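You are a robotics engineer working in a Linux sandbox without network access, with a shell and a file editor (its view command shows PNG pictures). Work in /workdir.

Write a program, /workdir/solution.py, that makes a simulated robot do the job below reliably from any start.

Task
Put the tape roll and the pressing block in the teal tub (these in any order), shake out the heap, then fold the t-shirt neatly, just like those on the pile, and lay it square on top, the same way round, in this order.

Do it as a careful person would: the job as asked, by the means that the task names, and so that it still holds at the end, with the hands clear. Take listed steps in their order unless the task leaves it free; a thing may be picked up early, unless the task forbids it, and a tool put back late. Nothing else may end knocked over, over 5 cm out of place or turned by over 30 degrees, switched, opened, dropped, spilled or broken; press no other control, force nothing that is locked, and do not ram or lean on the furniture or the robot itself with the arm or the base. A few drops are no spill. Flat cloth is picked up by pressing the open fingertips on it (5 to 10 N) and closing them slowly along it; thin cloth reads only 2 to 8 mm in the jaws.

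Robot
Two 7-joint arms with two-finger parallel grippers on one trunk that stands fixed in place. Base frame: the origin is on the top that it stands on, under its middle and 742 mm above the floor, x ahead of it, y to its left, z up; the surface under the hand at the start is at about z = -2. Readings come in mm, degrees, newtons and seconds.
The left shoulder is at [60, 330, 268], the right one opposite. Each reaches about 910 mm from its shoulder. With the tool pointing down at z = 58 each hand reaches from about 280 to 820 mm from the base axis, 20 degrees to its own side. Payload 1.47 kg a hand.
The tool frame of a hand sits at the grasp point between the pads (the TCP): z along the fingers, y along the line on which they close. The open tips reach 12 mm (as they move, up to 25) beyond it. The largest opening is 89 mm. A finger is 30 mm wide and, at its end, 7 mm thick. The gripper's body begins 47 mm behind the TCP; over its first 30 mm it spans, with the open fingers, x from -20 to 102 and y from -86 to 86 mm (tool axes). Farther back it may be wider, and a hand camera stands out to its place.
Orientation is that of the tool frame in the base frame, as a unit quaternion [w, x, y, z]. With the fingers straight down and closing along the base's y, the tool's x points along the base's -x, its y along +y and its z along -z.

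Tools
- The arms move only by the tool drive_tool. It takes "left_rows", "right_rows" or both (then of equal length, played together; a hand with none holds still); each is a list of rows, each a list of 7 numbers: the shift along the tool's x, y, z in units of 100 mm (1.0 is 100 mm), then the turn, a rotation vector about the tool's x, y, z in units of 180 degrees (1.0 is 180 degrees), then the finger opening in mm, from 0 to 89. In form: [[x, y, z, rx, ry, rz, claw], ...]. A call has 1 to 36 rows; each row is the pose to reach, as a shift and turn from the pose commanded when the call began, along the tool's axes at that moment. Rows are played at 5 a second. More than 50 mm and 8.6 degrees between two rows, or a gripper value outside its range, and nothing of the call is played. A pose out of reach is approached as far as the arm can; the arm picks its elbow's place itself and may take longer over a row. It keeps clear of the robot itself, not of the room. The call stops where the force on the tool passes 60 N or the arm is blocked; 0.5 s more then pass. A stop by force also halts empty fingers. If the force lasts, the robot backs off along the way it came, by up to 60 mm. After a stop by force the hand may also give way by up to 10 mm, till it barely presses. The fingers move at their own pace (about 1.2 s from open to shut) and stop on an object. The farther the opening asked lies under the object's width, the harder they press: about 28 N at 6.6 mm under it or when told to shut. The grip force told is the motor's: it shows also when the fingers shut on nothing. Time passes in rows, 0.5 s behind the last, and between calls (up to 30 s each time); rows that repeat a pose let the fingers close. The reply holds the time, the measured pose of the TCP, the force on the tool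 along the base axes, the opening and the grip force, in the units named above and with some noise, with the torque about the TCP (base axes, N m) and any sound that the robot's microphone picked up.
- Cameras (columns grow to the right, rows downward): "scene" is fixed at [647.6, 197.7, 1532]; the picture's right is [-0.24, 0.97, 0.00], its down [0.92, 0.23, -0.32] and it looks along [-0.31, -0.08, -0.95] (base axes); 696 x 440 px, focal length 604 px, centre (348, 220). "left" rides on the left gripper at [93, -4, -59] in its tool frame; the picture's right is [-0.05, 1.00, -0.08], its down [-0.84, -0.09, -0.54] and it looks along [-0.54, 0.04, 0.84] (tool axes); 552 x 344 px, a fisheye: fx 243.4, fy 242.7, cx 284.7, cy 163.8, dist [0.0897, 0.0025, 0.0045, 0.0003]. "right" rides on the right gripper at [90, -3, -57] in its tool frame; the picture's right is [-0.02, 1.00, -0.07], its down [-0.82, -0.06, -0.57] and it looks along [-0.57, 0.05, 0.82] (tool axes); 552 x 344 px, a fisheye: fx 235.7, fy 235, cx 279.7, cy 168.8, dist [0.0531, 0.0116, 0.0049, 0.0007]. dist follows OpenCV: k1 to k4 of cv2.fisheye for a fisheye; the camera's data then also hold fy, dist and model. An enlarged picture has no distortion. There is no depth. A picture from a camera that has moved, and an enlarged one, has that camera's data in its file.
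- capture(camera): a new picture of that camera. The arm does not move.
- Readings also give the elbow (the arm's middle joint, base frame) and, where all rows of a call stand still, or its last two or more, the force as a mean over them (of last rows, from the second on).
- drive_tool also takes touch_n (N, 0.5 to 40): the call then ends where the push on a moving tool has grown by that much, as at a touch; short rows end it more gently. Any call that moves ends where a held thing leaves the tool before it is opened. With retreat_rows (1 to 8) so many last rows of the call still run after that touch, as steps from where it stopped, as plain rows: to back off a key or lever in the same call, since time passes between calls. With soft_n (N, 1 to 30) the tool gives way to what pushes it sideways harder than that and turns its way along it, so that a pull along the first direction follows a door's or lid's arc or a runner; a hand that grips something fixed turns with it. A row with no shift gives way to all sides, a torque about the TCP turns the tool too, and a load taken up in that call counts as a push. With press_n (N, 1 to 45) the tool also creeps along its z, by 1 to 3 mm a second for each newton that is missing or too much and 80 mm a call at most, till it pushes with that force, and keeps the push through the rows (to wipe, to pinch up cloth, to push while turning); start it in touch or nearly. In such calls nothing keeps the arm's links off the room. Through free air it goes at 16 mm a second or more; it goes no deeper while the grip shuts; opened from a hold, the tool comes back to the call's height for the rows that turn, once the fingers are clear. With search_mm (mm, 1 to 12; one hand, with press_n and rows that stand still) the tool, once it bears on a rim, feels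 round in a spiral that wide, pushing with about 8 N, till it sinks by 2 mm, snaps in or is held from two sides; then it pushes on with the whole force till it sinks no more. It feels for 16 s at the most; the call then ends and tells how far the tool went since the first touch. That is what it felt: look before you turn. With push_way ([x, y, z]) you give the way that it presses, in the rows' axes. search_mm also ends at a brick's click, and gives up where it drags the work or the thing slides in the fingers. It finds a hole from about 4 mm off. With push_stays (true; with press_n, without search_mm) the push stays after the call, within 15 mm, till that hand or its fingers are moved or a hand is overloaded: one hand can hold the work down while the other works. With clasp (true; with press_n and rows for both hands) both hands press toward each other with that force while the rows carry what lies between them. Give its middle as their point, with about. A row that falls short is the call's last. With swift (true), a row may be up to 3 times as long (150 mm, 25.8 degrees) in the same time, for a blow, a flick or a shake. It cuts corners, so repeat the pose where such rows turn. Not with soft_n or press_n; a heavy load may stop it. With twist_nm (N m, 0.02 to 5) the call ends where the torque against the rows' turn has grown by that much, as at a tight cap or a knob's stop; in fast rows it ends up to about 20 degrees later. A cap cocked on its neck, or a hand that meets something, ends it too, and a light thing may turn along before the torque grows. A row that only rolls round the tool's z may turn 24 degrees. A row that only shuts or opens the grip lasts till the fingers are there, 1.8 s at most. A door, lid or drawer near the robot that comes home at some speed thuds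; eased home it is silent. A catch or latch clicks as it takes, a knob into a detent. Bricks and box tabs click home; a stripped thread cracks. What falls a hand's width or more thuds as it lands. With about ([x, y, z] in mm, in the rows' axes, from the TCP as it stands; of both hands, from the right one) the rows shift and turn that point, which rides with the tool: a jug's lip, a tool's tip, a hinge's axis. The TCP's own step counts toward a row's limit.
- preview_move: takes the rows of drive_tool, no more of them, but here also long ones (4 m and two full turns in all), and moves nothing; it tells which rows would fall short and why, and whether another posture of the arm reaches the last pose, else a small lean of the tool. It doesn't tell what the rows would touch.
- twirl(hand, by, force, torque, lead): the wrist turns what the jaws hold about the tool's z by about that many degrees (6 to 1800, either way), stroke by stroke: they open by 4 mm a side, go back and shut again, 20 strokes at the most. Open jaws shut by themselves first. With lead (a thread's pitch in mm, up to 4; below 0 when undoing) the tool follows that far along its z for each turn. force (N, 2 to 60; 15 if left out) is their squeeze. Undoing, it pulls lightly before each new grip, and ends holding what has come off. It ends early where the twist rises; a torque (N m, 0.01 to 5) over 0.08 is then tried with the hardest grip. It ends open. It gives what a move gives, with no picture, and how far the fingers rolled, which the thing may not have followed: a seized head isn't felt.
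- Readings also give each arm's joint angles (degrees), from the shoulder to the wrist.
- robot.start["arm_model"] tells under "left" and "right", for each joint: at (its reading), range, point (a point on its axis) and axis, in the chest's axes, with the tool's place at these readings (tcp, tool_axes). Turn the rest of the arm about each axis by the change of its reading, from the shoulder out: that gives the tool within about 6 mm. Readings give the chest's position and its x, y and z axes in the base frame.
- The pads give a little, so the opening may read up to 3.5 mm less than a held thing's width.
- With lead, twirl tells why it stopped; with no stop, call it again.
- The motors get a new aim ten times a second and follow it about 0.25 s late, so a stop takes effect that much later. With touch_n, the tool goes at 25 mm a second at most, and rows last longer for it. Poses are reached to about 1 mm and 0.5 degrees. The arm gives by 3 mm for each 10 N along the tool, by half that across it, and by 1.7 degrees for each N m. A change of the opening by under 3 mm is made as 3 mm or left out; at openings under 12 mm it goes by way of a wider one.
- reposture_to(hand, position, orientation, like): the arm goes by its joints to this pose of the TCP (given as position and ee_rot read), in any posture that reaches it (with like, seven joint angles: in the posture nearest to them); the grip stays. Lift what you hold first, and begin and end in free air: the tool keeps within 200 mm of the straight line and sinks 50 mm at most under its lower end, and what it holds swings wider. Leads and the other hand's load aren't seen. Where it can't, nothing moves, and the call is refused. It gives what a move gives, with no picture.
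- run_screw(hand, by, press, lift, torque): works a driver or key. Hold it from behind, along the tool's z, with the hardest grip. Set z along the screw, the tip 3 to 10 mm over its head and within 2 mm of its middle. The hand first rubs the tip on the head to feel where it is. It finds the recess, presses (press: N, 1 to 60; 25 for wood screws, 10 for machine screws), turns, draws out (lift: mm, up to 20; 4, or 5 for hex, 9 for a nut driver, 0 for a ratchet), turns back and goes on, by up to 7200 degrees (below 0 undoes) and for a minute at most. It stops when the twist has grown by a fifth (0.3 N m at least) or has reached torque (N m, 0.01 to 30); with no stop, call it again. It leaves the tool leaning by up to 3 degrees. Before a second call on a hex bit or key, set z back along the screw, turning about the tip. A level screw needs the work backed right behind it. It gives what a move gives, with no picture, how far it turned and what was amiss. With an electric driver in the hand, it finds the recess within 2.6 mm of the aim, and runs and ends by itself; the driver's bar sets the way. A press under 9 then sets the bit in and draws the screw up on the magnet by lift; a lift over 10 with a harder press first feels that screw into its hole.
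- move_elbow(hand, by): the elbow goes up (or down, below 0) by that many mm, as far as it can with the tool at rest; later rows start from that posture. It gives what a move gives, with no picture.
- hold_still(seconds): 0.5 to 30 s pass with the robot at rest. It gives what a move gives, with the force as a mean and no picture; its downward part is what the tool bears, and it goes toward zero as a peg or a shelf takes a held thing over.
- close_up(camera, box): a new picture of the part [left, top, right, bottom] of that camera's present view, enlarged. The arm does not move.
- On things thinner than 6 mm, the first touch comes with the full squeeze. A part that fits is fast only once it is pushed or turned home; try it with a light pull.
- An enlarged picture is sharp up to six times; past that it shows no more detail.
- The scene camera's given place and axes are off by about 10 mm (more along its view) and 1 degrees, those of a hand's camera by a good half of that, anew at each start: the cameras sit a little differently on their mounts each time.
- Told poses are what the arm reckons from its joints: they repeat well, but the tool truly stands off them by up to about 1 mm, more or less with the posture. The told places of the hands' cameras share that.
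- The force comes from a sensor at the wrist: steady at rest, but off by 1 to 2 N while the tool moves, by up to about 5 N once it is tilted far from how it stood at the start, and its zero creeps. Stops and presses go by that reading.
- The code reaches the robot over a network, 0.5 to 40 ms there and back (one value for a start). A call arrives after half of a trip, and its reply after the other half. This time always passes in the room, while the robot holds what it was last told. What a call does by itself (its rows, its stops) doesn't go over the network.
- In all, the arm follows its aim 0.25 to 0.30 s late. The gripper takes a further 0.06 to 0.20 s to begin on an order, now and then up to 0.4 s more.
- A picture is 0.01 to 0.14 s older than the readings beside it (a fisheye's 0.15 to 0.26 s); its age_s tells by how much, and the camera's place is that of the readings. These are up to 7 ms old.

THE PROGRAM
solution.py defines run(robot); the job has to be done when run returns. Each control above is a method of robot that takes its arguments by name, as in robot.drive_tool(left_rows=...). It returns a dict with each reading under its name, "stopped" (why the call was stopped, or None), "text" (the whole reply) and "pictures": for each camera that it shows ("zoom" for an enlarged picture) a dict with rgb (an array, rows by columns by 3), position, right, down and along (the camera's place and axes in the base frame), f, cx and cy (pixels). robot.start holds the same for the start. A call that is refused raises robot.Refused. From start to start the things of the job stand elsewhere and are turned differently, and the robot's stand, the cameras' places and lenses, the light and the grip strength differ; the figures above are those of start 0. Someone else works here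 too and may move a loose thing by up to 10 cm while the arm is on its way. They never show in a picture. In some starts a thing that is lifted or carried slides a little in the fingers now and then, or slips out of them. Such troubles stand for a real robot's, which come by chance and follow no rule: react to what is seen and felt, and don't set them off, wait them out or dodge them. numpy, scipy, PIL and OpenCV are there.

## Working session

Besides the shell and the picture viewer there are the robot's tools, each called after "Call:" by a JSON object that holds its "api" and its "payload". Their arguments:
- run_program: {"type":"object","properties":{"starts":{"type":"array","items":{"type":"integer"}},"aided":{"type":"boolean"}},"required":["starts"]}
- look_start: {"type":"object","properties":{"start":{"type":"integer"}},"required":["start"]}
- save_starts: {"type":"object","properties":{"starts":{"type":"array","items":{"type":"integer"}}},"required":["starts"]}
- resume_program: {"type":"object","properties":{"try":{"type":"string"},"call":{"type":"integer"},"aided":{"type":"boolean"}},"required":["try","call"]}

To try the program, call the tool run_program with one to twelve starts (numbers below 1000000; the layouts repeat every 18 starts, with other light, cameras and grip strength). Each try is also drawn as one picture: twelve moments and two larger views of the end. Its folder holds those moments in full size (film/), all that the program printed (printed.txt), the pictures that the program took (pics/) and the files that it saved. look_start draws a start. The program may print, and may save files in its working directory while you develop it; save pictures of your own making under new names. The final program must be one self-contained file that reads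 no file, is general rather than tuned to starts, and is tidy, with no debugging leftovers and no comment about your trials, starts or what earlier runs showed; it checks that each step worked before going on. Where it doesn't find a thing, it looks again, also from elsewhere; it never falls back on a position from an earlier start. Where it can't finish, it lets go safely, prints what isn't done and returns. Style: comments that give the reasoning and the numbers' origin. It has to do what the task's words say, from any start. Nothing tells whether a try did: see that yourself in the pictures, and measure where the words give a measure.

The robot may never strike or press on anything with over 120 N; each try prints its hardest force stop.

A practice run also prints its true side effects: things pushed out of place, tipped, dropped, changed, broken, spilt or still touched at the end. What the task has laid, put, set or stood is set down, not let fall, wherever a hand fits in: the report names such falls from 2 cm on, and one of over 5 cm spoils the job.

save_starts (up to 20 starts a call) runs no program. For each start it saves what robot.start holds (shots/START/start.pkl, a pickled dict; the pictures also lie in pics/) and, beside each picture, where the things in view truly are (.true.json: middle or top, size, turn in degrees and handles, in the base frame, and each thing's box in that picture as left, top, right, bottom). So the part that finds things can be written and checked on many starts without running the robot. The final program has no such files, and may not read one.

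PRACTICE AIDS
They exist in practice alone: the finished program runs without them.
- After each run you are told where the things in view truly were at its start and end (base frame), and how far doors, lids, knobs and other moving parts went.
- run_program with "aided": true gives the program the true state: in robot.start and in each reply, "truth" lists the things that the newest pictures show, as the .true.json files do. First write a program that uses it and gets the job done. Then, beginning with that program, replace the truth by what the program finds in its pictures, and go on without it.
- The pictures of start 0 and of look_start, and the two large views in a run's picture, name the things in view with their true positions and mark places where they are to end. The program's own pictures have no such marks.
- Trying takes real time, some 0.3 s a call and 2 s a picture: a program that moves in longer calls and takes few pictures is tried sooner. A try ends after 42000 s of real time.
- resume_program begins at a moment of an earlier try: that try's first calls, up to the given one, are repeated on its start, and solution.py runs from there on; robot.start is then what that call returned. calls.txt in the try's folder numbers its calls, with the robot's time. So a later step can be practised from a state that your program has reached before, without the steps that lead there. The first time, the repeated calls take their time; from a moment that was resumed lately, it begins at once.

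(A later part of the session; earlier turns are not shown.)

```bash
cd /workdir/dev; cat p2_view.py p3_things.py
```

```text
# ---------------------------------------------------------------- pictures

class View:
    """A picture with its camera; axes holds the picture's right, down and along."""

    def __init__(self, picture):
        self.rgb = np.ascontiguousarray(picture["rgb"], np.uint8)
        self.position = np.array(picture["position"], float)
        self.axes = np.array([picture[k] for k in ("right", "down", "along")], float)
        self.focal = np.array([picture["f"], picture.get("fy", picture["f"])], float)
        self.centre = np.array([picture["cx"], picture["cy"]], float) - 0.5
        self.dist = picture["dist"] if picture.get("model") == "fisheye" else None
        # In logarithms, shade shifts all three colours alike and drops out of their differences.
        self.log = np.log(cv2.GaussianBlur(self.rgb.astype(np.float32), (0, 0), 0.8) + 3)

    def mounted(self, error):
        """Position and axes if the camera sits off by error (mm and radians, its own axes)."""
        return self.position + error[:3] @ self.axes, cv2.Rodrigues(error[3:])[0] @ self.axes

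    def correct(self, error):
        self.position, self.axes = self.mounted(error)
        return self

    def balance(self, table_points, expected=None):
        """Set red: how much redder than the table each pixel is (NaN where it is black).

        Each camera has its own colour cast, so the table is measured in the picture.
        """
        ratio = self.log[..., 0] - self.log[..., 1]
        ratio[(self.log.max(-1) < np.log(22)) & (ratio < 0.25)] = np.nan
        wood = self.sample(ratio, table_points)
        wood = wood[np.isfinite(wood)]
        level = np.median(wood) if expected is None else expected
        for _ in range(3):
            alike = wood[np.abs(wood - level) < 0.05]
            level = np.median(alike) if len(alike) > 50 else level
        self.red, self.wood = ratio - level, level
        return self

    def project(self, points):
        own = (np.asarray(points, float) - self.position) @ self.axes.T
        if self.dist is None:
            return self.centre + self.focal * own[..., :2] / np.maximum(own[..., 2:], 1e-3)
        off_axis = np.linalg.norm(own[..., :2], axis=-1, keepdims=True) + 1e-9
        angle = np.arctan2(off_axis, own[..., 2:])
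        bent = angle * np.polyval([*self.dist[::-1], 1.0], angle ** 2)
        return self.centre + self.focal * bent * own[..., :2] / off_axis

    def sample(self, image, points):
        """An image of this view's size, read at a 2-D array of points; NaN outside."""
        pixels = self.project(points).astype(np.float32)
        return cv2.remap(image.astype(np.float32), pixels, None, cv2.INTER_LINEAR,
                         borderValue=(np.nan,) * 4)


def find_front_edge(views):
    """The table's frame: its origin lies on the front edge, straight ahead of the robot.

    Table and floor are both wood, but only a line in the table's own plane
    shows at the same place to all cameras.
    """
    xs, ys = np.arange(400, 800, 3.0), np.arange(-550, 450, 8.0)
    best = (0.0, None)
    for angle in np.arange(-14, 14.1, 0.5):
        x = xs[:, None] - np.tan(np.radians(angle)) * ys
        points = np.stack([x, x * 0 + ys, x * 0], -1)
        score = 1.0
        for view in views:
            colour = view.sample(view.log, points)
            colour[~(colour.max(-1) > np.log(45))] = np.nan       # black fingers and corners
            jump = np.clip(colour[3:] - colour[:-3], -0.15, 0.15)
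            seen = np.isfinite(jump[..., 0]).sum(1)
            line = np.linalg.norm(np.nansum(jump, 1), axis=-1) / (seen + 10)
            # The cameras' errors shift the line by a centimetre or two between them.
            score = score * (line + ndimage.maximum_filter1d(line, 9) + 0.02)
        if score.max() > best[0]:
            best = (score.max(), Frame([xs[score.argmax()] + 4.5, 0], angle))
    return best[1]


def grid(frame, first, second, step):
    """Points of the table's plane, step mm apart, over these ranges of a frame's axes."""
    own = np.meshgrid(np.arange(*first, step), np.arange(*second, step), indexing="ij")
    return frame.to_base(np.stack(own, -1))


def mount_errors(shots, table):
    """How each hand's camera sits off its stated mount, from (hand, view) pairs.

    Features are matched between views from above; with the right mounts, the
    two rays to a feature meet.
    """
    plane = at_height(grid(table, (-560, 0), (-520, 520), 1.3), 20)
    sift, features = cv2.SIFT_create(1500, contrastThreshold=0.008), []
    for hand, view in shots:
        grey = view.sample(view.log.mean(-1), plane)
        usable = ndimage.binary_erosion(np.isfinite(grey), iterations=6)
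        grey = np.nan_to_num(128 + 90 * (grey - np.nanmedian(grey)), nan=128)
        keys, looks = sift.detectAndCompute(np.clip(grey, 0, 255).astype(np.uint8),
                                            usable.astype(np.uint8))
        places = table.to_base(np.array([k.pt[::-1] for k in keys]) * 1.3 + [-560, -520])
        features.append((places, looks, (at_height(places, 20) - view.position) @ view.axes.T))
    pairs, matcher = [], cv2.BFMatcher()
    for a, (places_a, looks_a, rays_a) in enumerate(features):
        for b, (places_b, looks_b, rays_b) in enumerate(features[:a]):
            near = np.linalg.norm(places_a[:, None] - places_b, axis=2) < 70
            found = [(m[0].queryIdx, m[0].trainIdx)
                     for m in matcher.knnMatch(looks_a, looks_b, 2, near.astype(np.uint8))
                     if len(m) == 2 and m[0].distance < min(0.7 * m[1].distance, 230)]
            if found:
                i, j = np.array(found).T
                pairs.append((a, b, rays_a[i], rays_b[j]))
    spread = np.array([4, 4, 5, 0.01, 0.01, 0.01])      # the stated errors of the mounts

    def misses(scaled):
        errors = dict(zip(HANDS, scaled.reshape(2, 6) * spread))
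        cameras = [view.mounted(errors[hand]) for hand, view in shots]
        parts = [0.5 * scaled]
        for a, b, rays_a, rays_b in pairs:
            across = np.cross(rays_a @ cameras[a][1], rays_b @ cameras[b][1])
            parts.append(across @ (cameras[a][0] - cameras[b][0]) / np.linalg.norm(across, axis=1))
        return np.concatenate(parts)

    scaled = np.zeros(12)
    for tolerance in (5.0, 2.0, 0.8):
        scaled = least_squares(misses, scaled, loss="cauchy", f_scale=tolerance).x
    note('calib', len(misses(scaled)), int((abs(misses(scaled))<1.5).sum()), float(np.median(abs(misses(scaled)))), scaled)  #dev
    return dict(zip(HANDS, scaled.reshape(2, 6) * spread))


# ---------------------------------------------------------------- the rigid things and the pile
#
# Sizes are the things' usual ones in mm; the fits find what they are this time.

BLOCK_SIZE, BLOCK_HEIGHT = (116.0, 44.0), 36.0
TAPE_HEIGHT = 20.0
TUB_HEIGHT, TUB_WALL, TUB_FLOOR = 41.0, 6.0, 4.0     # the wall counts the rim's lip
PILE_HEIGHT = 46.0                                   # a board and two folded shirts
# How much redder than the table, as log(red / green): about half of each thing's contrast.
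CLOTH_RED, BLOCK_RED, TUB_RED = 0.14, 0.07, -0.3


class Box(Frame):
    """A thing with a rectangular footprint; its length lies along the first axis."""

    def __init__(self, origin, angle, size, height):
        super().__init__(origin, angle)
        self.size, self.height = np.array(size, float), height

    def corners(self, margin=0.0):
        return self.to_base([[1, 1], [-1, 1], [-1, -1], [1, -1]] * (self.size / 2 + margin))

    def solid(self, foot, margin=0.0, pieces=1):
        """Points round its bottom and its top, so many pieces to a side."""
        corners = self.corners(margin)
        ring = np.linspace(corners, np.roll(corners, 1, 0), pieces, endpoint=False).reshape(-1, 2)
        return np.vstack([at_height(ring, z) for z in (foot, foot + self.height)])

    def distance(self, points):
        """How far points lie outside the footprint (below 0: inside)."""
        return (np.abs(self.to_own(points)) - self.size / 2).max(-1)


def box_round(points, height):
    origin, size, angle = cv2.minAreaRect(np.asarray(points, np.float32))
    if size[0] < size[1]:
        size, angle = size[::-1], angle + 90
    return Box(origin, wrap(angle, 180), size, height)


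def disc(radius):
    return cv2.getStructuringElement(cv2.MORPH_ELLIPSE, (2 * int(radius) + 1,) * 2)


def opened(mask, radius):
    return cv2.morphologyEx(mask.astype(np.uint8), cv2.MORPH_OPEN, disc(radius)) > 0


def closed(mask, radius):
    mask = cv2.morphologyEx(mask.astype(np.uint8), cv2.MORPH_CLOSE, disc(radius))
    return ndimage.binary_fill_holes(mask)


def blobs(mask, least=1):
    """The connected parts of a mask, the largest first."""
    labels, _ = ndimage.label(mask)
    areas = np.bincount(labels.ravel())[1:]
    return [labels == k + 1 for k in np.argsort(-areas) if areas[k] >= least]


def border(mask, plane):
    """The points of a plane's grid that outline a mask, in order."""
    lines, _ = cv2.findContours(mask.astype(np.uint8), cv2.RETR_EXTERNAL, cv2.CHAIN_APPROX_NONE)
    if not lines:
        return np.zeros((0, 2))
    columns, rows = np.vstack(lines)[:, 0].T
    return plane[rows, columns]


def redness(views, plane, z):
    """What all views that see a point agree on: the weakest of their contrasts."""
    each = np.array([view.sample(view.red, at_height(plane, z)) for view in views])
    weakest = np.nan_to_num(np.abs(each), nan=9).argmin(0)
    return np.nan_to_num(np.take_along_axis(each, weakest[None], 0)[0])


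def fit_box(view, guess, foot, level):
    """Refine a box so that its silhouette runs where the view's redness passes level."""
    half, top = guess.size / 2 + 40, foot + guess.height
    plane = grid(guess, (-half[0], half[0]), (-half[1], half[1]), 0.7)
    red = view.sample(view.red, at_height(plane, top))
    mask = closed(opened(red / level > 1, 2), 2)
    seen = ndimage.binary_erosion(np.isfinite(red), iterations=4)
    points = plane[mask & ~ndimage.binary_erosion(mask) & seen]
    points = points[np.abs(guess.distance(points)) < 22]
    if len(points) < guess.size.sum():
        return None

    def misses(values):
        rays = Box(values[:2], values[2], values[3:], guess.height).solid(foot) - view.position
        shadow = view.position[:2] + rays[:, :2] * (top - view.position[2]) / rays[:, 2:]
        normals = towards(values[2] + np.arange(0, 360, 10)).T
        return (points @ normals.T - (shadow @ normals.T).max(0)).max(1)

    values = np.r_[guess.origin, guess.angle, guess.size]
    for tolerance in (4.0, 1.0):
        values = least_squares(misses, values, loss="cauchy", f_scale=tolerance).x
    # Half of the circumference has to be there, and about the size that was expected.
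    if (np.abs(misses(values)) < 2).sum() * 0.7 < values[3:].sum() \
            or np.abs(values[3:] - guess.size).max() > 25:
        return None
    return Box(values[:2], values[2], values[3:], guess.height)


def find_tub(views, plane, foot):
    """The large teal patch."""
    teal = closed(opened(redness(views, plane, foot + TUB_HEIGHT) < TUB_RED, 1), 6)
    for part in blobs(teal, 2000):
        tub = box_round(plane[part], TUB_HEIGHT)
        if 160 < tub.size[0] < 250 and 110 < tub.size[1] < 190:
            return tub
    return None


def find_block(views, plane, foot, where=True):
    """A reddish bar of the block's size with none of that colour beside it (2 mm grid)."""
    red = np.clip(redness(views, plane, foot + BLOCK_HEIGHT) / (2 * BLOCK_RED), 0, 1)
    offsets = plane[:81, :81] - plane[40, 40]
    best = (0.45, None)
    for angle in range(-90, 90, 6):
        along, across = np.moveaxis(Frame([0, 0], angle).to_own(offsets), -1, 0)
        parts = [(abs(along) < 52) & (abs(across) < 17), (abs(abs(along) - 73) < 6) & (abs(across) < 17),
                 (abs(along) < 52) & (abs(across - 33) < 5), (abs(along) < 52) & (abs(across + 33) < 5)]
        inside, ends, left, right = (
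            cv2.filter2D(red, -1, (part / part.sum()).astype(np.float32)) for part in parts)
        score = inside - 0.3 * ends - 0.3 * (left + right) - 0.3 * np.maximum(left, right)
        score *= where
        if score.max() > best[0]:
            centre = plane[np.unravel_index(score.argmax(), score.shape)]
            best = (score.max(), Box(centre, angle, BLOCK_SIZE, BLOCK_HEIGHT))
    note('block score', round(float(best[0]),2))  #dev
    return best[1]


def find_tape(views, plane, foot, where=True):
    """The middle of a ring with a dark hole.

    The glossy face may mirror a lamp and lose its colour, so the hole counts most.
    """
    top, spokes = foot + TAPE_HEIGHT, towards(np.arange(0, 360, 30)).T
    view = views[-1]
    bright = view.log[..., 0]
    light = cv2.GaussianBlur(view.sample(bright, at_height(plane, top)), (0, 0), 0.7)
    red = np.clip(redness(views, plane, top), -0.05, 0.15)

    def round_about(image, radius):
        return np.array([ndimage.shift(image, s * radius / 2, order=0, cval=np.nan) for s in spokes])

    hole = np.sort(round_about(light, 18) - round_about(light, 8), axis=0)[1]
    ring = round_about(red, 18).mean(0) - np.median(round_about(red, 38), axis=0)
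    score = np.nan_to_num(np.minimum(hole, 0.4) + 3 * ring) * (hole > 0.05) * where
    score *= np.median(round_about(red, 18), axis=0) > 0
    note('tape score', round(float(score.max()),2))  #dev
    if score.max() < 0.5:
        return None
    centre = plane[np.unravel_index(score.argmax(), score.shape)]
    spokes, radii = towards(np.arange(0, 360, 10)).T, np.arange(5, 19, 0.25)
    for _ in range(3):
        profile = np.exp(view.sample(bright, at_height(centre + spokes[:, None] * radii[:, None], top)))
        rim = radii[np.nan_to_num(ndimage.gaussian_filter1d(profile, 2, order=1)).argmax(1)]
        circle = np.c_[spokes, np.ones(len(spokes))]
        centre = centre + least_squares(lambda v: circle @ v - rim, [0, 0, 12], loss="soft_l1").x[:2]
    return centre


def find_pile(views, plane, foot):
    """The patch of cloth that is a rectangle with a print on it."""
    cloth = opened(redness(views, plane, foot + PILE_HEIGHT) > CLOTH_RED, 1)
    best = (0.84, None)
    for part in blobs(opened(closed(cloth, 2), 12), 6000):
        pile = box_round(plane[part], PILE_HEIGHT)
        filled = part.sum() * 4 / pile.size.prod() + min((part & ~cloth).sum() / part.sum(), 0.05)
        if filled > best[0] and pile.size[0] < 270:
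            best = (filled, pile)
    return best[1]


def measure_pile(view, guess, foot):
    """The top shirt, seen from above, with the first axis from its collar to its fold."""
    plane = grid(guess, (-150, 150), (-135, 135), 1.0)
    parts = blobs(opened(closed(redness([view], plane, foot + PILE_HEIGHT) > CLOTH_RED, 2), 2), 20000)
    if not parts:
        return None
    pile = box_round(plane[parts[0]], PILE_HEIGHT)
    # The neckline and the sloping shoulders leave the collar's end of the rectangle emptier.
    along = pile.to_own(plane[parts[0]])[:, 0]
    end = pile.size[0] / 2 - 20
    if (along > end).sum() < (along < -end).sum():
        pile = Box(pile.origin, wrap(pile.angle + 180), pile.size, PILE_HEIGHT)
    return pile
```

```bash
cd /workdir/dev; cat p4_bench.py p5_tub.py
```

```text
# ---------------------------------------------------------------- the work place

TABLE_DEPTH = 780.0             # from the front edge to the wall behind the robot
ZOOM_BOX = [130, 0, 430, 240]   # the part of a hand's picture that the fingers leave free


class Bench:
    """The table and what stands on it, as far as the cameras and a touch have told."""

    def __init__(self, robot):
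        self.robot = robot
        self.table = find_front_edge([View(p) for p in robot.start["pictures"].values()])
        self.mover = Mover(robot, Frame(self.table.to_base([-TABLE_DEPTH, 0]), self.table.angle))
        self.plane = grid(self.table, (-520, 30), (-560, 520), 2)
        self.mounts = {h: np.zeros(6) for h in HANDS}
        self.wood, self.level = {}, 0.0
        self.tub = self.pile = None

    def lookouts(self):
        """Poses from which both hands see the table; the first looks straight down on it."""
        edge = self.table.origin[0]
        return [{h: to([edge - back, SIDE[h] * y], z, SIDE[h] * yaw, [ahead, SIDE[h] * out], OPEN)
                 for h in HANDS}
                for back, y, z, yaw, ahead, out in ((180, 150, 430, 0, -20, 0),
                                                    (190, 230, 330, 90, 0, -12),
                                                    (160, 170, 300, 180, 10, 0),
                                                    (190, 200, 300, 265, 0, 0))]

    def look(self, hand, enlarged=False):
        if enlarged:
            picture = self.robot.close_up(camera=hand, box=ZOOM_BOX)["pictures"]["zoom"]
        else:
            picture = self.robot.capture(camera=hand)["pictures"][hand]
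        wood = at_height(grid(self.table, (-600, -10), (-450, 450), 8), self.level)
        view = View(picture).correct(self.mounts[hand])
        view.balance(wood, self.wood.get((hand, enlarged)))
        self.wood.setdefault((hand, enlarged), view.wood)
        return view

    def search(self, finder, what, enlarged=False):
        """What finder makes of the table, from the first lookout that shows it."""
        for lookout in self.lookouts():
            self.mover.travel(lookout)
            found = finder([self.look(h, enlarged) for h in HANDS], self.plane, self.level)
            if found is not None:
                return found
        raise Trouble(f"the {what} is not to be seen")

    def over(self, hand, xy, height, yaw=None, grip=None):
        """The goal with the fingertips this high over the table."""
        return self.mover.tips_to(hand, xy, self.level + height, yaw, grip)

    def get_ready(self):
        """Take a safe posture, calibrate the cameras and feel for the table."""
        first = self.lookouts()[0]
        self.mover.go({"right": first["right"]})
        for hand in HANDS[::-1]:
            self.mover.take_posture(hand, first[hand])
        self.mover.travel(first)
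        wide = {h: self.look(h) for h in HANDS}
        shots = []
        for lookout in self.lookouts():
            self.mover.travel(lookout)
            shots += [(h, self.look(h, enlarged=True)) for h in HANDS]
        self.mounts = mount_errors(shots, self.table)
        wide = [wide[h].correct(self.mounts[h]) for h in HANDS]
        self.feel_table(wide)
        self.tub = find_tub(wide, self.plane, self.level) or self.search(find_tub, "tub")
        self.pile = find_pile(wide, self.plane, self.level) or self.search(find_pile, "pile")

    def feel_table(self, views):
        """Touch the middle of the largest bare patch that a hand reaches upright."""
        own = self.table.to_own(self.plane)
        taken = opened(np.abs(redness(views, self.plane, 15)) > BLOCK_RED, 2)
        room = ndimage.distance_transform_edt(~taken)
        room[(own[..., 0] > -45) | (self.plane[..., 0] < 280) | (np.abs(self.plane[..., 1]) > 200)] = 0
        spot = self.plane[np.unravel_index(room.argmax(), room.shape)]
        hand = "left" if spot[1] > -50 else "right"
        # The camera goes to the side that is away from the heap in the table's middle.
        yaw = SIDE[hand] * 170 + np.clip(wrap(heading(self.table.to_base([-230, -50]) - spot)
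                                              - SIDE[hand] * 170), -100, 100)
        self.mover.travel({hand: self.over(hand, spot, 140, yaw, 0), **self.aside(OTHER[hand])})
        self.mover.go({hand: self.over(hand, spot, 25)})
        if not self.mover.go({hand: self.over(hand, spot, -20), "step": 3}, touch_n=3):
            raise Trouble("the table is not where it should be")
        self.level = self.mover.place(hand)[2] - TIP
        note('level', self.level, self.mover.force(hand), self.robot.things['tape roll']['foot_top_z'][0] if self.robot.things else 0)  #dev

    def cloth(self, views, height=4):
        """Where on the plane's grid the loose shirt is: red that isn't pile or in the tub."""
        points, each = at_height(self.plane, self.level + height), []
        for view in views:
            red = view.red.copy()
            for box in (self.tub, self.pile):
                outline = cv2.convexHull(view.project(box.solid(self.level, 8, 6)).astype(np.int32))
                cv2.fillConvexPoly(red, outline, float("nan"))
            each.append(view.sample(red, points))
        on_table = self.table.to_own(self.plane)[..., 0] < 12
        return opened((np.fmin.reduce(each) > CLOTH_RED) & on_table, 1)

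    def aside(self, hand):
        """The goal that takes an idle hand out of the other's way."""
        place = [self.table.origin[0] - 170, SIDE[hand] * 340]
        return {hand: self.over(hand, place, 230, SIDE[hand] * 250)}


# ---------------------------------------------------------------- into the tub

CARRY = TUB_HEIGHT + 12     # a carried thing just clears the rim, so a slip is no long fall


class Stower:
    """Puts the block along one side of the tub, and the tape in the lane beside it."""

    hand = "right"

    def __init__(self, bench):
        self.bench, self.mover = bench, bench.mover

    def move(self, xy, height, yaw=None, grip=None, **leg):
        return {self.hand: self.bench.over(self.hand, xy, height, yaw, grip), **leg}

    def look_from_above(self, xy, height, yaw, grip=None):
        self.mover.travel({**self.move(xy, height, yaw, grip), **self.bench.aside(OTHER[self.hand])})
        return self.bench.look(self.hand)

    def see_tub(self, yaw):
        """Look down on the tub, follow it if it has been moved, and measure it."""
        bench = self.bench
        for _ in range(3):
            view = self.look_from_above(bench.tub.origin, 200, yaw)
            rough = find_tub([view], bench.plane, bench.level)
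            fitted = fit_box(view, rough or bench.tub, bench.level, TUB_RED)
            if fitted:
                bench.tub = fitted
                note('tub', fitted.origin, fitted.angle, fitted.size)  #dev
                return view
            bench.tub = bench.search(find_tub, "tub")
        raise Trouble("the tub can't be made out")

    def contents(self):
        """The block and the tape, or None for each that isn't in the tub."""
        view, tub = self.see_tub(-180), self.bench.tub
        plane = grid(tub, (-170, 170), (-140, 140), 2)
        floor, inside = self.bench.level + TUB_FLOOR, tub.distance(plane) < -15
        block = find_block([view], plane, floor, inside)
        if block:
            block = fit_box(view, block, floor, BLOCK_RED) or block
        return block, find_tape([view], plane, floor, inside)

    def find_again(self, finder, xy, yaw):
        """Look from close by, as someone may have moved the thing while the arm was on its way."""
        view, plane = self.look_from_above(xy, 110, yaw, OPEN), self.bench.plane
        found = finder([view], plane, self.bench.level, np.linalg.norm(plane - xy, axis=-1) < 20)
        if found is None:
            raise Trouble("the thing is no longer where it was")
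        return view, found

    def grasp(self, xy, yaw, top, height, widths):
        """Close on a thing with the fingertips at this height, and lift it."""
        self.mover.go(self.move(xy, top + 25, yaw, widths[1] + 14), PAUSE)
        # The wide jaws are shorter than shut ones, so they have passed its top when this ends.
        if self.mover.go(self.move(xy, height), touch_n=6):
            raise Trouble("the fingers came down on something")
        self.mover.go({self.hand: to(grip=0)})
        self.mover.go(self.move(xy, height + CARRY, step=25))
        if not widths[0] < self.mover.width(self.hand) < widths[1]:
            raise Trouble("the grasp missed")

    def set_down(self, entry, place, yaw, height):
        """Lower the held thing into the tub at entry, shift it to place and let go."""
        mover, floor = self.mover, height + TUB_FLOOR
        mover.go(self.move(entry, height + CARRY, yaw, step=30), PAUSE)
        self.check_tub()
        if mover.go(self.move(entry, floor + 7), touch_n=5) \
                and mover.tips(self.hand)[2] > self.bench.level + floor + 16:
            raise Trouble("something is in the way in the tub")
        if np.linalg.norm(place - entry) > 2:
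            mover.go(self.move(place, mover.tips(self.hand)[2] - self.bench.level), touch_n=4)
        mover.go(self.move(mover.tips(self.hand), floor - 6, step=2), touch_n=3)
        note('down', mover.tips(self.hand)[2] - self.bench.level - height, mover.force(self.hand))  #dev
        mover.go({self.hand: to(grip=mover.width(self.hand) + 8)})
        mover.go(self.move(mover.tips(self.hand), CLEAR, step=15))

    def stow_block(self, tape):
        bench = self.bench
        block = bench.search(find_block, "block")
        yaw = wrap(block.angle, 180) - 180
        view, block = self.find_again(find_block, block.origin, yaw)
        block = fit_box(view, block, bench.level, BLOCK_RED) or block
        note('block', block.origin, block.angle, block.size)  #dev
        self.grasp(block.origin, yaw + wrap(block.angle - yaw, 180), BLOCK_HEIGHT, 17, (33, 52))
        tub = bench.tub
        # 14 mm stay between block and wall, for the finger and its opening.
        shift = tub.size[1] / 2 - TUB_WALL / 2 - self.mover.width(self.hand) / 2 - 14
        side = -1 if tape is None else -np.sign(tub.to_own(tape)[1])
        place = tub.to_base([0, side * shift])
        self.set_down(tub.origin if tape is None else place, place, wrap(tub.angle, 180) - 180, 17)

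    def stow_tape(self, block):
        bench = self.bench
        tape = bench.search(find_tape, "tape", enlarged=True)
        # The jaws close along the tub's nearest wall, which may leave no room for a finger.
        beside = np.argmax(np.abs(bench.tub.to_own(tape)) - bench.tub.size / 2)
        yaw = wrap(bench.tub.angle, 180) - 180 + 90 * beside
        _, tape = self.find_again(find_tape, tape, yaw)
        note('tape', tape)  #dev
        self.grasp(tape, yaw, TAPE_HEIGHT, 2, (38, 62))
        tub = bench.tub
        side = -np.sign(tub.to_own(block.origin)[1])
        lane = (side * tub.to_own(block.corners())[:, 1]).max(), (tub.size[1] - TUB_WALL) / 2
        place = tub.to_base([0, side * np.mean(lane)])
        note('lane', lane)  #dev
        self.set_down(place, place, wrap(tub.angle, 180) - 90, 2)

    def check_tub(self):
        """Make sure, from just over it, that the tub is still where it was measured."""
        bench, view = self.bench, self.bench.look(self.hand)
        red = view.sample(view.red, at_height(bench.plane, bench.level + TUB_HEIGHT))
        outside = bench.tub.distance(bench.plane)
        wrong = (red < TUB_RED) & (outside > 22) | (np.abs(red) < 0.04) & (outside < -15)
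        note('check tub', opened(wrong, 2).sum())  #dev
        if opened(wrong, 2).sum() > 250:
            raise Trouble("the tub has been moved")

    def put_back(self):
        """Set down on the bare table whatever is still in the jaws, and open them."""
        mover = self.mover
        if mover.state[self.hand][6] == 0 and mover.width(self.hand) > 12:
            bare = self.bench.table.to_base([-70, self.bench.tub.origin[1] + 190])
            high = min(mover.tips(self.hand)[2] - self.bench.level + CARRY, CARRY + 25)
            mover.go(self.move(mover.tips(self.hand), high), self.move(bare, high, step=30))
            mover.go(self.move(bare, 0), touch_n=4)
        if mover.state[self.hand][6] == 0:
            mover.go({self.hand: to(grip=mover.width(self.hand) + 15)})

    def stow_both(self):
        for _ in range(8):
            try:
                block, tape = self.contents()
                if block is None:
                    self.stow_block(tape)
                elif tape is None:
                    self.stow_tape(block)
                else:
                    return
            except Trouble as trouble:
                print("Trying again at the tub:", trouble)
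                self.put_back()
        raise Trouble("the tape and the block are not both in the tub")
```

```bash
cd /workdir/dev; cat p6_cloth.py p7_open.py e7.py devlog.py off.py build.sh
```

```text
# ---------------------------------------------------------------- handling cloth
#
# A waypoint maps each holding hand to (xy, height over the table, turn since the pinch).

PINCH_N = 7.0       # the middle of the advised 5 to 10 N
TAUT_N = 3.0        # the least pull that stands out of the force sensor's errors


class Handler:
    """Pinches, lifts, stretches, shakes and releases cloth."""

    def __init__(self, bench):
        self.bench, self.mover = bench, bench.mover
        self.yaw = {}       # of each hand that holds cloth, as it was at the pinch

    def legs(self, waypoints, **more):
        return [{**{h: self.bench.over(h, xy, height, self.yaw[h] + turn)
                    for h, (xy, height, turn) in waypoint.items()}, **more} for waypoint in waypoints]

    def carry(self, *waypoints, step=ROW_MM):
        self.mover.go(*self.legs(waypoints, step=step))

    def grips(self, hand, spot, outward, opening):
        """The ways to pinch at spot, each as (cost, yaw, where the jaws meet).

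        The jaws close along outward, the way to the cloth's free edge, and the
        inner finger stays put so that it doesn't drag the whole shirt along.
        """
        found = []
        for off in range(-540, 541, 15):
            goal = self.bench.over(hand, spot, 0, heading(outward) + 90 + off)
            closing = towards(goal[3] + 90)
            # Both tips have to meet the table, however the hand leans.
            if self.mover.nearest_yaw(hand, spot, goal[3]) == goal[3] and abs(goal[4:6] @ closing) < 3:
                cost = abs(wrap(off, 180)) + 0.15 * abs(goal[3] - SIDE[hand] * 250)
                found.append((cost, goal[3], spot - closing * (closing @ unit(outward)) * opening / 2))
        return found

    def plan(self, spots, route, opening, thickness):
        """The best grips from which the route can be driven: (start, legs down, where the jaws meet)."""
        bench, mover, objection = self.bench, self.mover, "no way to pinch there"
        empty = [] if self.yaw else HANDS       # while one hand holds, the other is near already
        options = product(*(self.grips(h, *spots[h], opening) for h in spots))
        holding, tries = dict(self.yaw), 0
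        for option in sorted(options, key=lambda grips: sum(grip[0] for grip in grips)):
            self.yaw = {**holding, **{h: grip[1] for h, grip in zip(spots, option)}}
            held = {h: grip[2] for h, grip in zip(spots, option)}
            after = self.legs(route(held))
            if any(mover.nearest_yaw(h, goal, goal[3]) != goal[3] for leg in after for h, goal in leg.items()):
                continue
            start = {h: mover.home(h, self.yaw.get(h, SIDE[h] * 250)) for h in empty}
            idle = {h: bench.aside(h)[h] for h in empty if h not in spots}
            above, down = ({h: bench.over(h, spots[h][0], thickness + height, self.yaw[h], opening)
                            for h in spots} for height in (55 + 2 * thickness, 5))
            for way in ways(above):
                objection = mover.objection([idle, *way, down, *after], start)
                if not objection:
                    return start, [idle, *way, down], held
            note('objection', objection)  #dev
            tries += 1
            if tries == 25:
                break
        self.yaw = holding
        raise Trouble(objection)

    def pinch(self, spots, route=lambda held: [], opening=50, thickness=4):
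        """Pinch at spots (hand: (xy, outward)) in a way that allows the route to follow.

        Returns that route's waypoints, which depend on where the jaws meet.
        """
        mover = self.mover
        start, legs, held = self.plan(spots, route, opening, thickness)
        if start:
            mover.go_home(start)
        for hand, state in start.items():
            mover.take_posture(hand, state)
        mover.go(*legs)
        shut = {h: to(mover.state[h][:2] + held[h] - spots[h][0], grip=0) for h in spots}
        mover.go({"rows": 3}, {**shut, "rows": 5, "ease": True}, press_n=PINCH_N)
        note('pinch', {h: (round(self.yaw[h]), mover.width(h), mover.reading[h + '_grasp_force']) for h in spots})  #dev
        if min(mover.width(h) for h in spots) < 0.6:
            raise Trouble("a pinch caught no cloth")
        return route(held)

    def release(self, opening=45):
        """Open the holding hands and lift them off."""
        hands, self.yaw = list(self.yaw), {}
        self.mover.go({h: to(grip=opening) for h in hands})
        self.mover.go({**{h: self.mover.tips_to(h, self.mover.tips(h), self.mover.tips(h)[2] + 45) for h in hands}, "step": 25})

    def span(self):
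        return float(np.linalg.norm(self.mover.tips("left") - self.mover.tips("right")))

    def stretch(self):
        """Pull the hands apart until the cloth between them is taut; returns their distance."""
        mover = self.mover
        apart = unit(mover.tips("left") - mover.tips("right"))
        ends = {h: mover.tips(h) + SIDE[h] * 70 * apart for h in HANDS}
        mover.go({**{h: mover.tips_to(h, end, end[2]) for h, end in ends.items()}, "step": 5},
                 touch_n=TAUT_N)
        note('stretch', self.span(), mover.force('left'), mover.force('right'))  #dev
        return self.span()

    def shake(self):
        """Jerk the holding hands down and up, with some slack between them."""
        top = {h: self.mover.state[h].copy() for h in self.yaw}
        middle = np.mean([state[:2] for state in top.values()], axis=0)
        for state in top.values():
            state[:2] += 8 * unit(middle - state[:2])
        low = {h: to(state[:2] + 25 * unit(middle - state[:2]), state[2] - 100) for h, state in top.items()}
        self.mover.go(low, top, low, top, PAUSE, swift=True)


def abreast(frame, ahead, height, span, turn=0.0):
    """The waypoint with the hands side by side, across a frame's first axis."""
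    return {h: (frame.to_base([ahead, SIDE[h] * span / 2]), height, turn) for h in HANDS}


def corner_of(points, direction):
    """The outermost of these points in a direction, as a spot to pinch: (xy, outward)."""
    tip = points[np.argmax(points @ direction)]
    outward = unit(tip - points[np.linalg.norm(points - tip, axis=1) < 40].mean(0))
    return tip - 20 * outward, outward


# ---------------------------------------------------------------- shaking out
#
# The shirt's own frame has its origin in the middle of the hem and points to the collar.

HALF_SHIRT = np.array([[0, 132], [245, 132], [235, 190], [335, 220], [390, 50]], float)
DIAGONAL = 455.0    # only from a hem corner to the other side's sleeve is it farther than this


class Opener:
    """Turns the heap into a shirt that lies flat on its front."""

    def __init__(self, bench, handler):
        self.bench, self.mover, self.handler = bench, bench.mover, handler
        sides = (bench.table.to_own(bench.pile.corners(20))[:, 1].min(),
                 bench.table.to_own(bench.tub.corners())[:, 1].max())
        # On the front edge, halfway between the pile's board and the tub.
        self.gap = Frame(bench.table.to_base([0, np.mean(sides)]), bench.table.angle)
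        self.place = self.choose_place()
        note('gap', self.gap.origin, np.array(sides), 'place', self.place.origin, self.place.angle)  #dev

    def choose_place(self):
        """Where the flat shirt has most room, with its hem in easy reach."""
        bench, best = self.bench, (-np.inf, None)
        half = np.vstack([np.linspace(a, b, 6) for a, b in zip(HALF_SHIRT, HALF_SHIRT[1:])])
        outline = np.vstack([half, half * [1, -1], [[0, 0]]])
        shoulders = np.array([arm.points[0][:2] for arm in self.mover.arms.values()])
        for x, y, angle in product(range(130, 260, 10), range(-140, 60, 10), range(-24, 13, 4)):
            place = Frame([x, y], angle)
            points = place.to_base(outline)
            room = np.array([bench.pile.distance(points).min() - 20, bench.tub.distance(points).min() - 5,
                             -bench.table.to_own(points)[:, 0].max(), points[:, 0].min() - 85,
                             np.linalg.norm(points[:, None] - shoulders, axis=2).min() - 170])
            score = -np.exp(-room / 15).sum() - 0.005 * abs(angle)
            if score > best[0]:
                best = (score, place)
        return best[1]

    def cloth_points(self, views):
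        parts = blobs(self.bench.cloth(views), 400)
        if not parts:
            raise Trouble("the shirt is not to be seen")
        return self.bench.plane[parts[0]]

    def overview(self):
        self.mover.travel(self.bench.lookouts()[0])
        return [self.bench.look(h, enlarged=True) for h in HANDS]

    def pick_up_heap(self):
        """Pinch what sticks out of the heap most; there it is only a few layers thick."""
        points = self.cloth_points(self.overview())
        middle = points.mean(0)
        room = np.minimum.reduce([self.bench.pile.distance(points) - 55, self.bench.tub.distance(points) - 40,
                                  points[:, 0] - 170, -self.bench.table.to_own(points)[:, 0] - 15])
        tip = points[np.argmax(np.linalg.norm(points - middle, axis=1) + 2 * np.minimum(room, 0))]
        hand = "right" if tip[1] > -60 or tip[0] > 300 else "left"
        near = points[np.linalg.norm(points - tip, axis=1) < 50]
        self.handler.pinch({hand: corner_of(near, tip - middle)}, opening=55, thickness=18)
        return hand

    def take_lowest(self, holder):
        """Shake the shirt out from one hand; the other takes what hung lowest.

        Lowered along a slant, the shirt lies down in a line with that point at its end.
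        """
        bench, handler, picker, side = self.bench, self.handler, OTHER[holder], SIDE[holder]
        start = self.gap.to_base([max(-370, 190 - self.gap.origin[0]), 20 - side * 50])
        end = start + 470 * unit(self.gap.to_base([40, side * 190]) - start)
        handler.yaw[holder] = side * 250
        handler.carry({holder: (self.mover.tips(holder)[:2] * 0.6 + start * 0.4, 200, 0)},
                      {holder: (start, 510, 0)})
        self.mover.take_posture(holder, self.mover.state[holder])
        handler.shake()
        watch = bench.over(picker, start + 120 * unit(end - start) - [0, side * 70], 260, -side * 260, 55)
        self.mover.reach({holder: bench.over(holder, end, 150), picker: watch})
        handler.pinch({picker: corner_of(self.cloth_points([bench.look(picker)]), start - end)})

    def let_go(self, hand):
        del self.handler.yaw[hand]
        self.mover.go({hand: to(grip=55), "rows": 4}, self.bench.aside(hand))

    def hold_out(self, height):
        """Lift the shirt between both hands, stretch it and shake it; returns the span."""
        self.handler.yaw = {h: SIDE[h] * 260 for h in HANDS}
        self.handler.carry(abreast(self.gap, -130, height, self.handler.span()))
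        return self.handler.stretch()

    def take_diagonal(self):
        """Hand over from lowest point to lowest point: that ends at a hem corner and a sleeve."""
        holder = self.pick_up_heap()
        for _ in range(4):
            self.take_lowest(holder)
            note('span', self.handler.span())  #dev
            if self.handler.span() > DIAGONAL - 70:
                span = self.hold_out(350)
                if span > DIAGONAL:
                    return span
                self.handler.carry(abreast(self.gap, -200, 330, 280))
            self.let_go(holder)
            holder = OTHER[holder]
        raise Trouble("the shirt stays tangled")

    def take_sleeves(self, span):
        """The free sleeve hangs lowest, and nearer to the hand with the hem; that hand takes it."""
        bench, handler, ahead = self.bench, self.handler, self.gap.axes[0]
        handler.shake()
        handler.carry(abreast(self.gap, -30, 320, span - 20), abreast(self.gap, -250, 130, span - 50), step=35)
        spot, _ = corner_of(self.cloth_points([bench.look(h) for h in HANDS]), ahead)
        hand = "left" if self.gap.to_own(spot)[1] > 0 else "right"
        note('free sleeve', spot, self.gap.to_own(spot))  #dev
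        bench.robot.capture(camera='scene')  #dev
        handler.carry(abreast(self.gap, -250, 100, span - 170))
        del handler.yaw[hand]
        self.mover.go({hand: to(grip=55), "rows": 4},
                      {hand: bench.over(hand, spot + [0, SIDE[hand] * 30], 220)}, PAUSE)
        points = self.cloth_points([bench.look(hand)])
        handler.pinch({hand: corner_of(points, ahead)})

    def lay_by_sleeves(self):
        """Draw the shirt toward the robot; that leaves the hem flat and free at the front."""
        span = self.hold_out(390)
        self.handler.shake()
        near = max(-350, 170 - self.gap.origin[0])
        self.handler.carry(abreast(self.gap, 20, 350, span - 15), abreast(self.gap, -200, 170, span - 25),
                           abreast(self.gap, near, 390 + near, 280), step=35)
        self.handler.release()


import random
def T(b): return b.robot.things['orange t-shirt']
def lay_by_hem(op, var):
    b,hd=op.bench,op.handler
    pts=op.cloth_points(op.overview()); oc=np.array(T(b)['own_corners'])[:,:2]
    seen=np.array([pts[np.argmax(pts@op.gap.axes.T@[1,s*0.8])] for s in (1,-1)])
    hem=oc[:2][np.argsort(-oc[:2,1])]; note('hem seen',seen,'true',hem,'open',T(b)['lies_open'])
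    across=unit(hem[0]-hem[1]); out=np.array([across[1],-across[0]])
    if out@(hem.mean(0)-pts.mean(0))<0: out=-out
    if var['hem']=='par': spots={h:(c-10*out-SIDE[h]*20*across,SIDE[h]*across) for h,c in zip(HANDS,hem)}
    else: spots={h:(c-12*out-SIDE[h]*15*across,out) for h,c in zip(HANDS,hem)}
    P=op.place; turn=wrap(P.angle+90-heading(across))
    def route(held):
        span=np.linalg.norm(held['left']-held['right'])
        return [abreast(P,300,420,span,turn),abreast(P,20,8,span,turn)]
    w=hd.pinch(spots,route,opening=42)
    hd.carry(w[0]); span=hd.stretch()-6; hd.shake()
    edge=-b.table.to_own(P.origin)[0]
    if var['edge']: way=[abreast(P,edge+70,400,span,turn),abreast(P,edge+70,220,span,turn),abreast(P,edge-100,110,span,turn),abreast(P,60,25,span,turn),abreast(P,20,8,span,turn)]
    else: way=[abreast(P,edge+50,390,span,turn),abreast(P,220,150,span,turn),abreast(P,60,25,span,turn),abreast(P,20,8,span,turn)]
    hd.carry(*way,step=35); hd.release()
def side_fold(op,s,F,var):
    b,hd=op.bench,op.handler
    oc=F.to_own(np.array(T(b)['own_corners'])); hem=oc[:2][np.argmax(s*oc[:2,1])]; sl=oc[2:][np.argmax(s*oc[2:,1])]
    near='left' if s>0 else 'right'; far=OTHER[near]
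    if var['side']=='par': spots={near:(F.to_base(hem+[22,-s*8]),-F.axes[0]),far:(F.to_base(sl+[-22,-s*16]),F.axes[0])}
    else: spots={near:(F.to_base(hem+[18,-s*8]),s*F.axes[1]),far:(F.to_base(sl+[-20,-s*16]),s*F.axes[1])}
    def route(held):
        own={h:F.to_own(p) for h,p in held.items()}
        return [{h:(F.to_base([p[0],s*88+(p[1]-s*88)*c-s*var['over']*(1-c)/2*(p[0]<100)]),10+max(abs(p[1])-88,25)*z,0) for h,p in own.items()} for c,z in ((0.6,0.45),(0,0.8),(-0.6,0.45),(-1,0.02))]
    groups=[spots]
    try: hd.plan(spots,route,40,4); hd.yaw={}
    except Trouble as e: note('SINGLE',s,e); groups=None
    if not groups or var.get('single'): groups=[{near:spots[far]},{near:spots[near]}]
    for g in groups: hd.carry(*hd.pinch(g,route,opening=40),step=25); hd.release(35); op.overview()
def run(robot):
    rnd=random.Random(str(robot.start['right_position'])); var={k:rnd.choice(v) for k,v in dict(hem=['par','across'],edge=[0,1],side=['par','across'],over=[10,30],single=[0,0,1]).items()}
    note('var',var)
    b=Bench(robot); b.get_ready(); Stower(b).stow_both()
    hd=Handler(b); op=Opener(b,hd)
    op.take_sleeves(op.take_diagonal()); op.lay_by_sleeves()
    lay_by_hem(op,var); op.overview(); note('STAGE flat',T(b))
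    if T(b)['lies_open']<0.8:
        lay_by_hem(op,var); op.overview(); note('STAGE flat2',T(b)); return
    oc=np.array(T(b)['own_corners'])[:,:2]; F=Frame(oc[:2].mean(0),heading(np.array(T(b)['neck'][:2])-oc[:2].mean(0)))
    for s in (1,-1): side_fold(op,s,F,var); note('STAGE side',T(b))
# ---- development only: records calls and notes
import time as _time, pickle as _pickle, sys as _sys
class Rec:
    def __init__(s, robot):
        s._r=robot; s.start=robot.start; s.Refused=robot.Refused; s.t0=_time.time(); s.calls=[]; s.truth=robot.start.get('truth'); s.f=open('log.txt','w'); s.n=0; s.now=robot.start['time']; s.pics=[]
        s.things={t['name']:t for t in reversed(s.truth or [])}
        global REC; REC=s
    def __getattr__(s, name):
        def call(**kw):
            f=_sys._getframe(1); st=[]
            while f and len(st)<3:
                if f.f_code.co_name not in ('go','<dictcomp>','<listcomp>','<genexpr>'): st.append(f.f_code.co_name)
                f=f.f_back
            r=getattr(s._r,name)(**kw); s.n+=1
            if r.get('truth'): s.truth=r['truth']; s.things.update({t['name']:t for t in reversed(s.truth)})
            for c,p in r.get('pictures',{}).items():
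                s.pics.append(dict(n=s.n,cam=kw.get('camera'),where=st,things=dict(s.things),pic={**p,'rgb':cv2.imencode('.png',np.ascontiguousarray(p['rgb']))[1]}))
            s.calls.append((name,st,kw,{k:v for k,v in r.items() if k!='pictures'}))
            if 'left_position' in r:
                s.now=r['time']; i=lambda v:','.join(str(int(round(x))) for x in v)
                ex=[l for l in r['text'].split('\n') if not l.startswith(('time','left','right','chest','stopped'))]
                t=s.things.get('orange t-shirt')
                s.f.write(f"  #{s.n} {r['time']:.1f}|{_time.time()-s.t0:.0f} {'<'.join(st[:2])} "+' '.join(f"{h[0]}[{i(r[h+'_position'])}]F{i(r[h+'_contact_force'])} w{r[h+'_gripper_width']}" for h in HANDS)+f" {(r.get('stopped') or '')[:110]} {ex or ''}"+(f" T {' '.join(i(c) for c in t.get('own_corners',[]))} n{i(t.get('neck',[]))} o{t.get('lies_open')} h{t['top_z']:.0f}" if t else '')+"\n"); s.f.flush()
            return r
        return call
    def done(s):
        _pickle.dump(dict(calls=s.calls,pics=s.pics,start=s.start),open('log.pkl','wb')); s.f.close()
REC=None
def note(*a):
    t=' '.join(str(np.round(x,1).tolist()) if isinstance(x,(np.ndarray,float,np.floating)) else str(x) for x in a)
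    if REC: REC.f.write(f"* #{REC.n} {t}\n"); REC.f.flush()
    else: print(t)
def snap(name,im):
    if REC: cv2.imwrite(f"dbg_{REC.n:03d}_{name}.png",np.ascontiguousarray(im[...,::-1]) if im.ndim==3 else im)
_run=run
def run(robot):
    r=Rec(robot)
    try: _run(r)
    except Exception:
        import traceback; note('CRASH',traceback.format_exc()); print(traceback.format_exc()[-300:])
    finally: r.done()
import pickle,glob,os,time,sys
from geo import tile
for _f in sorted(glob.glob('/workdir/dev/p[0-9]_*.py')): exec(compile(open(_f).read(),_f,'exec'))
def note(*a): pass
def snap(*a): pass
def load(run):
    D=pickle.load(open(glob.glob(f'/workdir/runs/{run}/log.pkl')[0],'rb'))
    for p in D['pics']: p['pic']['rgb']=cv2.imdecode(p['pic']['rgb'],1)
    return D
def top(v,z=0,x0=50,x1=650,y0=-500,y1=500,res=2.):
    X,Y=np.meshgrid(np.arange(x1,x0,-res),np.arange(y1,y0,-res),indexing='ij')
    return np.nan_to_num(v.sample(v.rgb,np.stack([X,Y,X*0+z],-1))).astype(np.uint8)
f=lambda v,d=0:str(np.round(v,d).tolist() if d else np.round(v).astype(int).tolist()).replace(' ','')
#!/bin/sh
cd /workdir/dev; cat p[0-8]_*.py $1 devlog.py > ../solution.py; python3 -m py_compile ../solution.py
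```

```bash
cd /workdir/runs; for s in 20 21 22 23 24 25 26 27 28 29; do echo "== $s: $(grep -c '#' 010_start$s/log.txt) $(tail -30 010_start$s/log.txt | grep '^  #' | tail -1 | cut -c1-22)"; grep '^\*' 010_start$s/log.txt | grep -E 'var|span|stretch|pinch|free sleeve|hem seen|SINGLE' | sed -E "s/np.float64//g; s/\[[-0-9., ]*\] \[[-0-9., ]*\]$//; s/'//g" | cut -c3-150 | tr '\n' ';'; echo; done
```

```text
== 20: 124   #117 238.2|1537 let_
#0 var {hem: across, edge: 0, side: across, over: 30, single: 1};#85 pinch {left: (193, 4.7, 17.5)};#92 pinch {right: (-222, 4.3, 8.4)};#92 span 317.5;#100 pinch {left: (243, 4.7, 24.7)};#100 span 384.7;#108 pinch {right: (-273, 4.7, 23.0)};#108 span 368.7;#116 pinch {left: (231, 4.0, 13.3)};#116 span 356.3;
== 21: 128   #120 238.6|1650 let_
#0 var {hem: across, edge: 0, side: across, over: 30, single: 0};#85 pinch {right: (-313, 5.5, 12.3)};#92 pinch {left: (240, 5.5, 15.8)};#92 span 329.5;#100 pinch {right: (-252, 3.9, 20.2)};#100 span 369.5;#108 pinch {left: (231, 3.9, 11.7)};#108 span 383.8;#116 pinch {right: (-251, 4.3, 17.1)};#116 span 394.6;#118 stretch 453.8 ;
== 22: 124   #117 237.9|1436 let_
#0 var {hem: par, edge: 0, side: across, over: 30, single: 0};#85 pinch {right: (-134, 5.6, 15.8)};#92 pinch {left: (247, 4.8, 21.5)};#92 span 291.7;#100 pinch {right: (-239, 4.5, 9.5)};#100 span 349.2;#108 pinch {left: (245, 4.5, 7.2)};#108 span 347.0;#116 pinch {right: (-233, 5.9, 7.7)};#116 span 355.4;
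== 23: 124   #117 241.3|1629 let_
#0 var {hem: across, edge: 1, side: par, over: 10, single: 0};#85 pinch {right: (-138, 4.3, 21.4)};#92 pinch {left: (223, 4.0, 8.5)};#92 span 300.4;#100 pinch {right: (-243, 6.0, 15.4)};#100 span 374.4;#108 pinch {left: (214, 4.3, 25.6)};#108 span 327.2;#116 pinch {right: (-226, 4.3, 3.3)};#116 span 381.1;
== 24: 176   #170 369.4|2027 reac
#0 var {hem: across, edge: 1, side: par, over: 30, single: 0};#85 pinch {right: (-131, 3.6, 8.4)};#92 pinch {left: (238, 3.2, 19.3)};#92 span 372.4;#100 pinch {right: (-258, 4.8, 15.1)};#100 span 391.2;#102 stretch 463.9 ;#106 free sleeve ;#112 pinch {right: (-297, 3.6, 11.1)};#114 stretch 443.7 ;#124 hem seen [[568.4, 34.3], [537.0, -278.1]] true [[569.0, 37.0], [535.0, -279.0]] open 0.7;#129 pinch {left: (264, 5.2, 3.9), right: (-261, 5.2, 4.0)};#131 stretch 314.1 ;#147 pinch {left: (254, 5.2, 4.5), right: (-286, 4.4, 12.1)};#162 pinch {right: (-271, 4.0, 14.7), left: (254, 6.0, 20.5)};
== 25: 128   #120 238.6|1602 let_
#0 var {hem: par, edge: 0, side: across, over: 10, single: 0};#85 pinch {right: (-134, 5.7, 13.2)};#92 pinch {left: (244, 4.4, 25.9)};#92 span 328.5;#100 pinch {right: (-214, 3.6, 7.4)};#100 span 380.0;#108 pinch {left: (223, 4.8, 23.2)};#108 span 392.3;#110 stretch 443.6 ;#119 pinch {right: (-269, 4.4, 5.8)};#119 span 342.8;
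== 26: 169   #164 338.8|1800 pinc
#0 var {hem: across, edge: 1, side: across, over: 30, single: 0};#88 pinch {right: (-144, 3.9, 7.7)};#95 pinch {left: (240, 4.4, 4.0)};#95 span 334.8;#103 pinch {right: (-246, 3.9, 8.7)};#103 span 400.4;#105 stretch 462.9 ;#109 free sleeve ;#115 pinch {right: (-294, 3.9, 6.7)};#117 stretch 456.6 ;#127 hem seen [[580.7, 98.1], [604.9, -208.9]] true [[577.0, 102.0], [601.0, -209.0]] open 0.7;#132 pinch {left: (274, 3.9, 6.5), right: (-251, 3.9, 28.4)};#134 stretch 309.5 ;#150 pinch {left: (168, 3.7, 10.0), right: (-192, 4.4, 13.3)};
== 27: 130   #123 247.8|1449 let_
#0 var {hem: par, edge: 0, side: par, over: 10, single: 0};#91 pinch {right: (-151, 4.8, 9.1)};#98 pinch {left: (231, 4.1, 10.4)};#98 span 380.9;#106 pinch {right: (-241, 6.8, 8.8)};#106 span 370.5;#114 pinch {left: (230, 4.1, 3.0)};#114 span 336.1;#122 pinch {right: (-227, 4.8, 3.8)};#122 span 371.3;
== 28: 185   #177 378.8|2594 reac
#0 var {hem: par, edge: 0, side: par, over: 30, single: 0};#85 pinch {left: (206, 3.3, 22.5)};#92 pinch {right: (-258, 5.3, 6.5)};#92 span 301.6;#100 pinch {left: (244, 5.5, 17.3)};#100 span 366.7;#108 pinch {right: (-264, 4.0, 11.8)};#108 span 378.0;#116 pinch {left: (252, 6.4, 10.4)};#116 span 410.8;#118 stretch 501.7 ;#122 free sleeve ;#128 pinch {left: (259, 3.5, 23.0)};#130 stretch 436.0 ;#140 hem seen [[498.9, 56.1], [464.4, -260.0]] true [[498.0, 59.0], [463.0, -262.0]] open 0.7;#145 pinch {left: (174, 3.5, 20.5), right: (-186, 4.0, 9.3)};#147 stretch 285.8 ;#161 hem seen [[468.4, 115.3], [444.9, -191.8]] true [[197.0, 128.0], [119.0, -135.0]] open 0.8;#166 pinch {left: (163, 5.9, 11.6), right: (-257, 7.9, 5.4)};#168 stretch 254.8 ;
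== 29: 124   #117 234.3|1398 let_
#0 var {hem: par, edge: 1, side: par, over: 30, single: 1};#85 pinch {right: (-293, 2.9, 6.7)};#92 pinch {left: (207, 4.4, 12.1)};#92 span 373.9;#100 pinch {right: (-235, 4.4, 16.0)};#100 span 350.4;#108 pinch {left: (208, 3.6, 14.9)};#108 span 321.6;#116 pinch {right: (-246, 6.5, 10.4)};#116 span 376.1;
```

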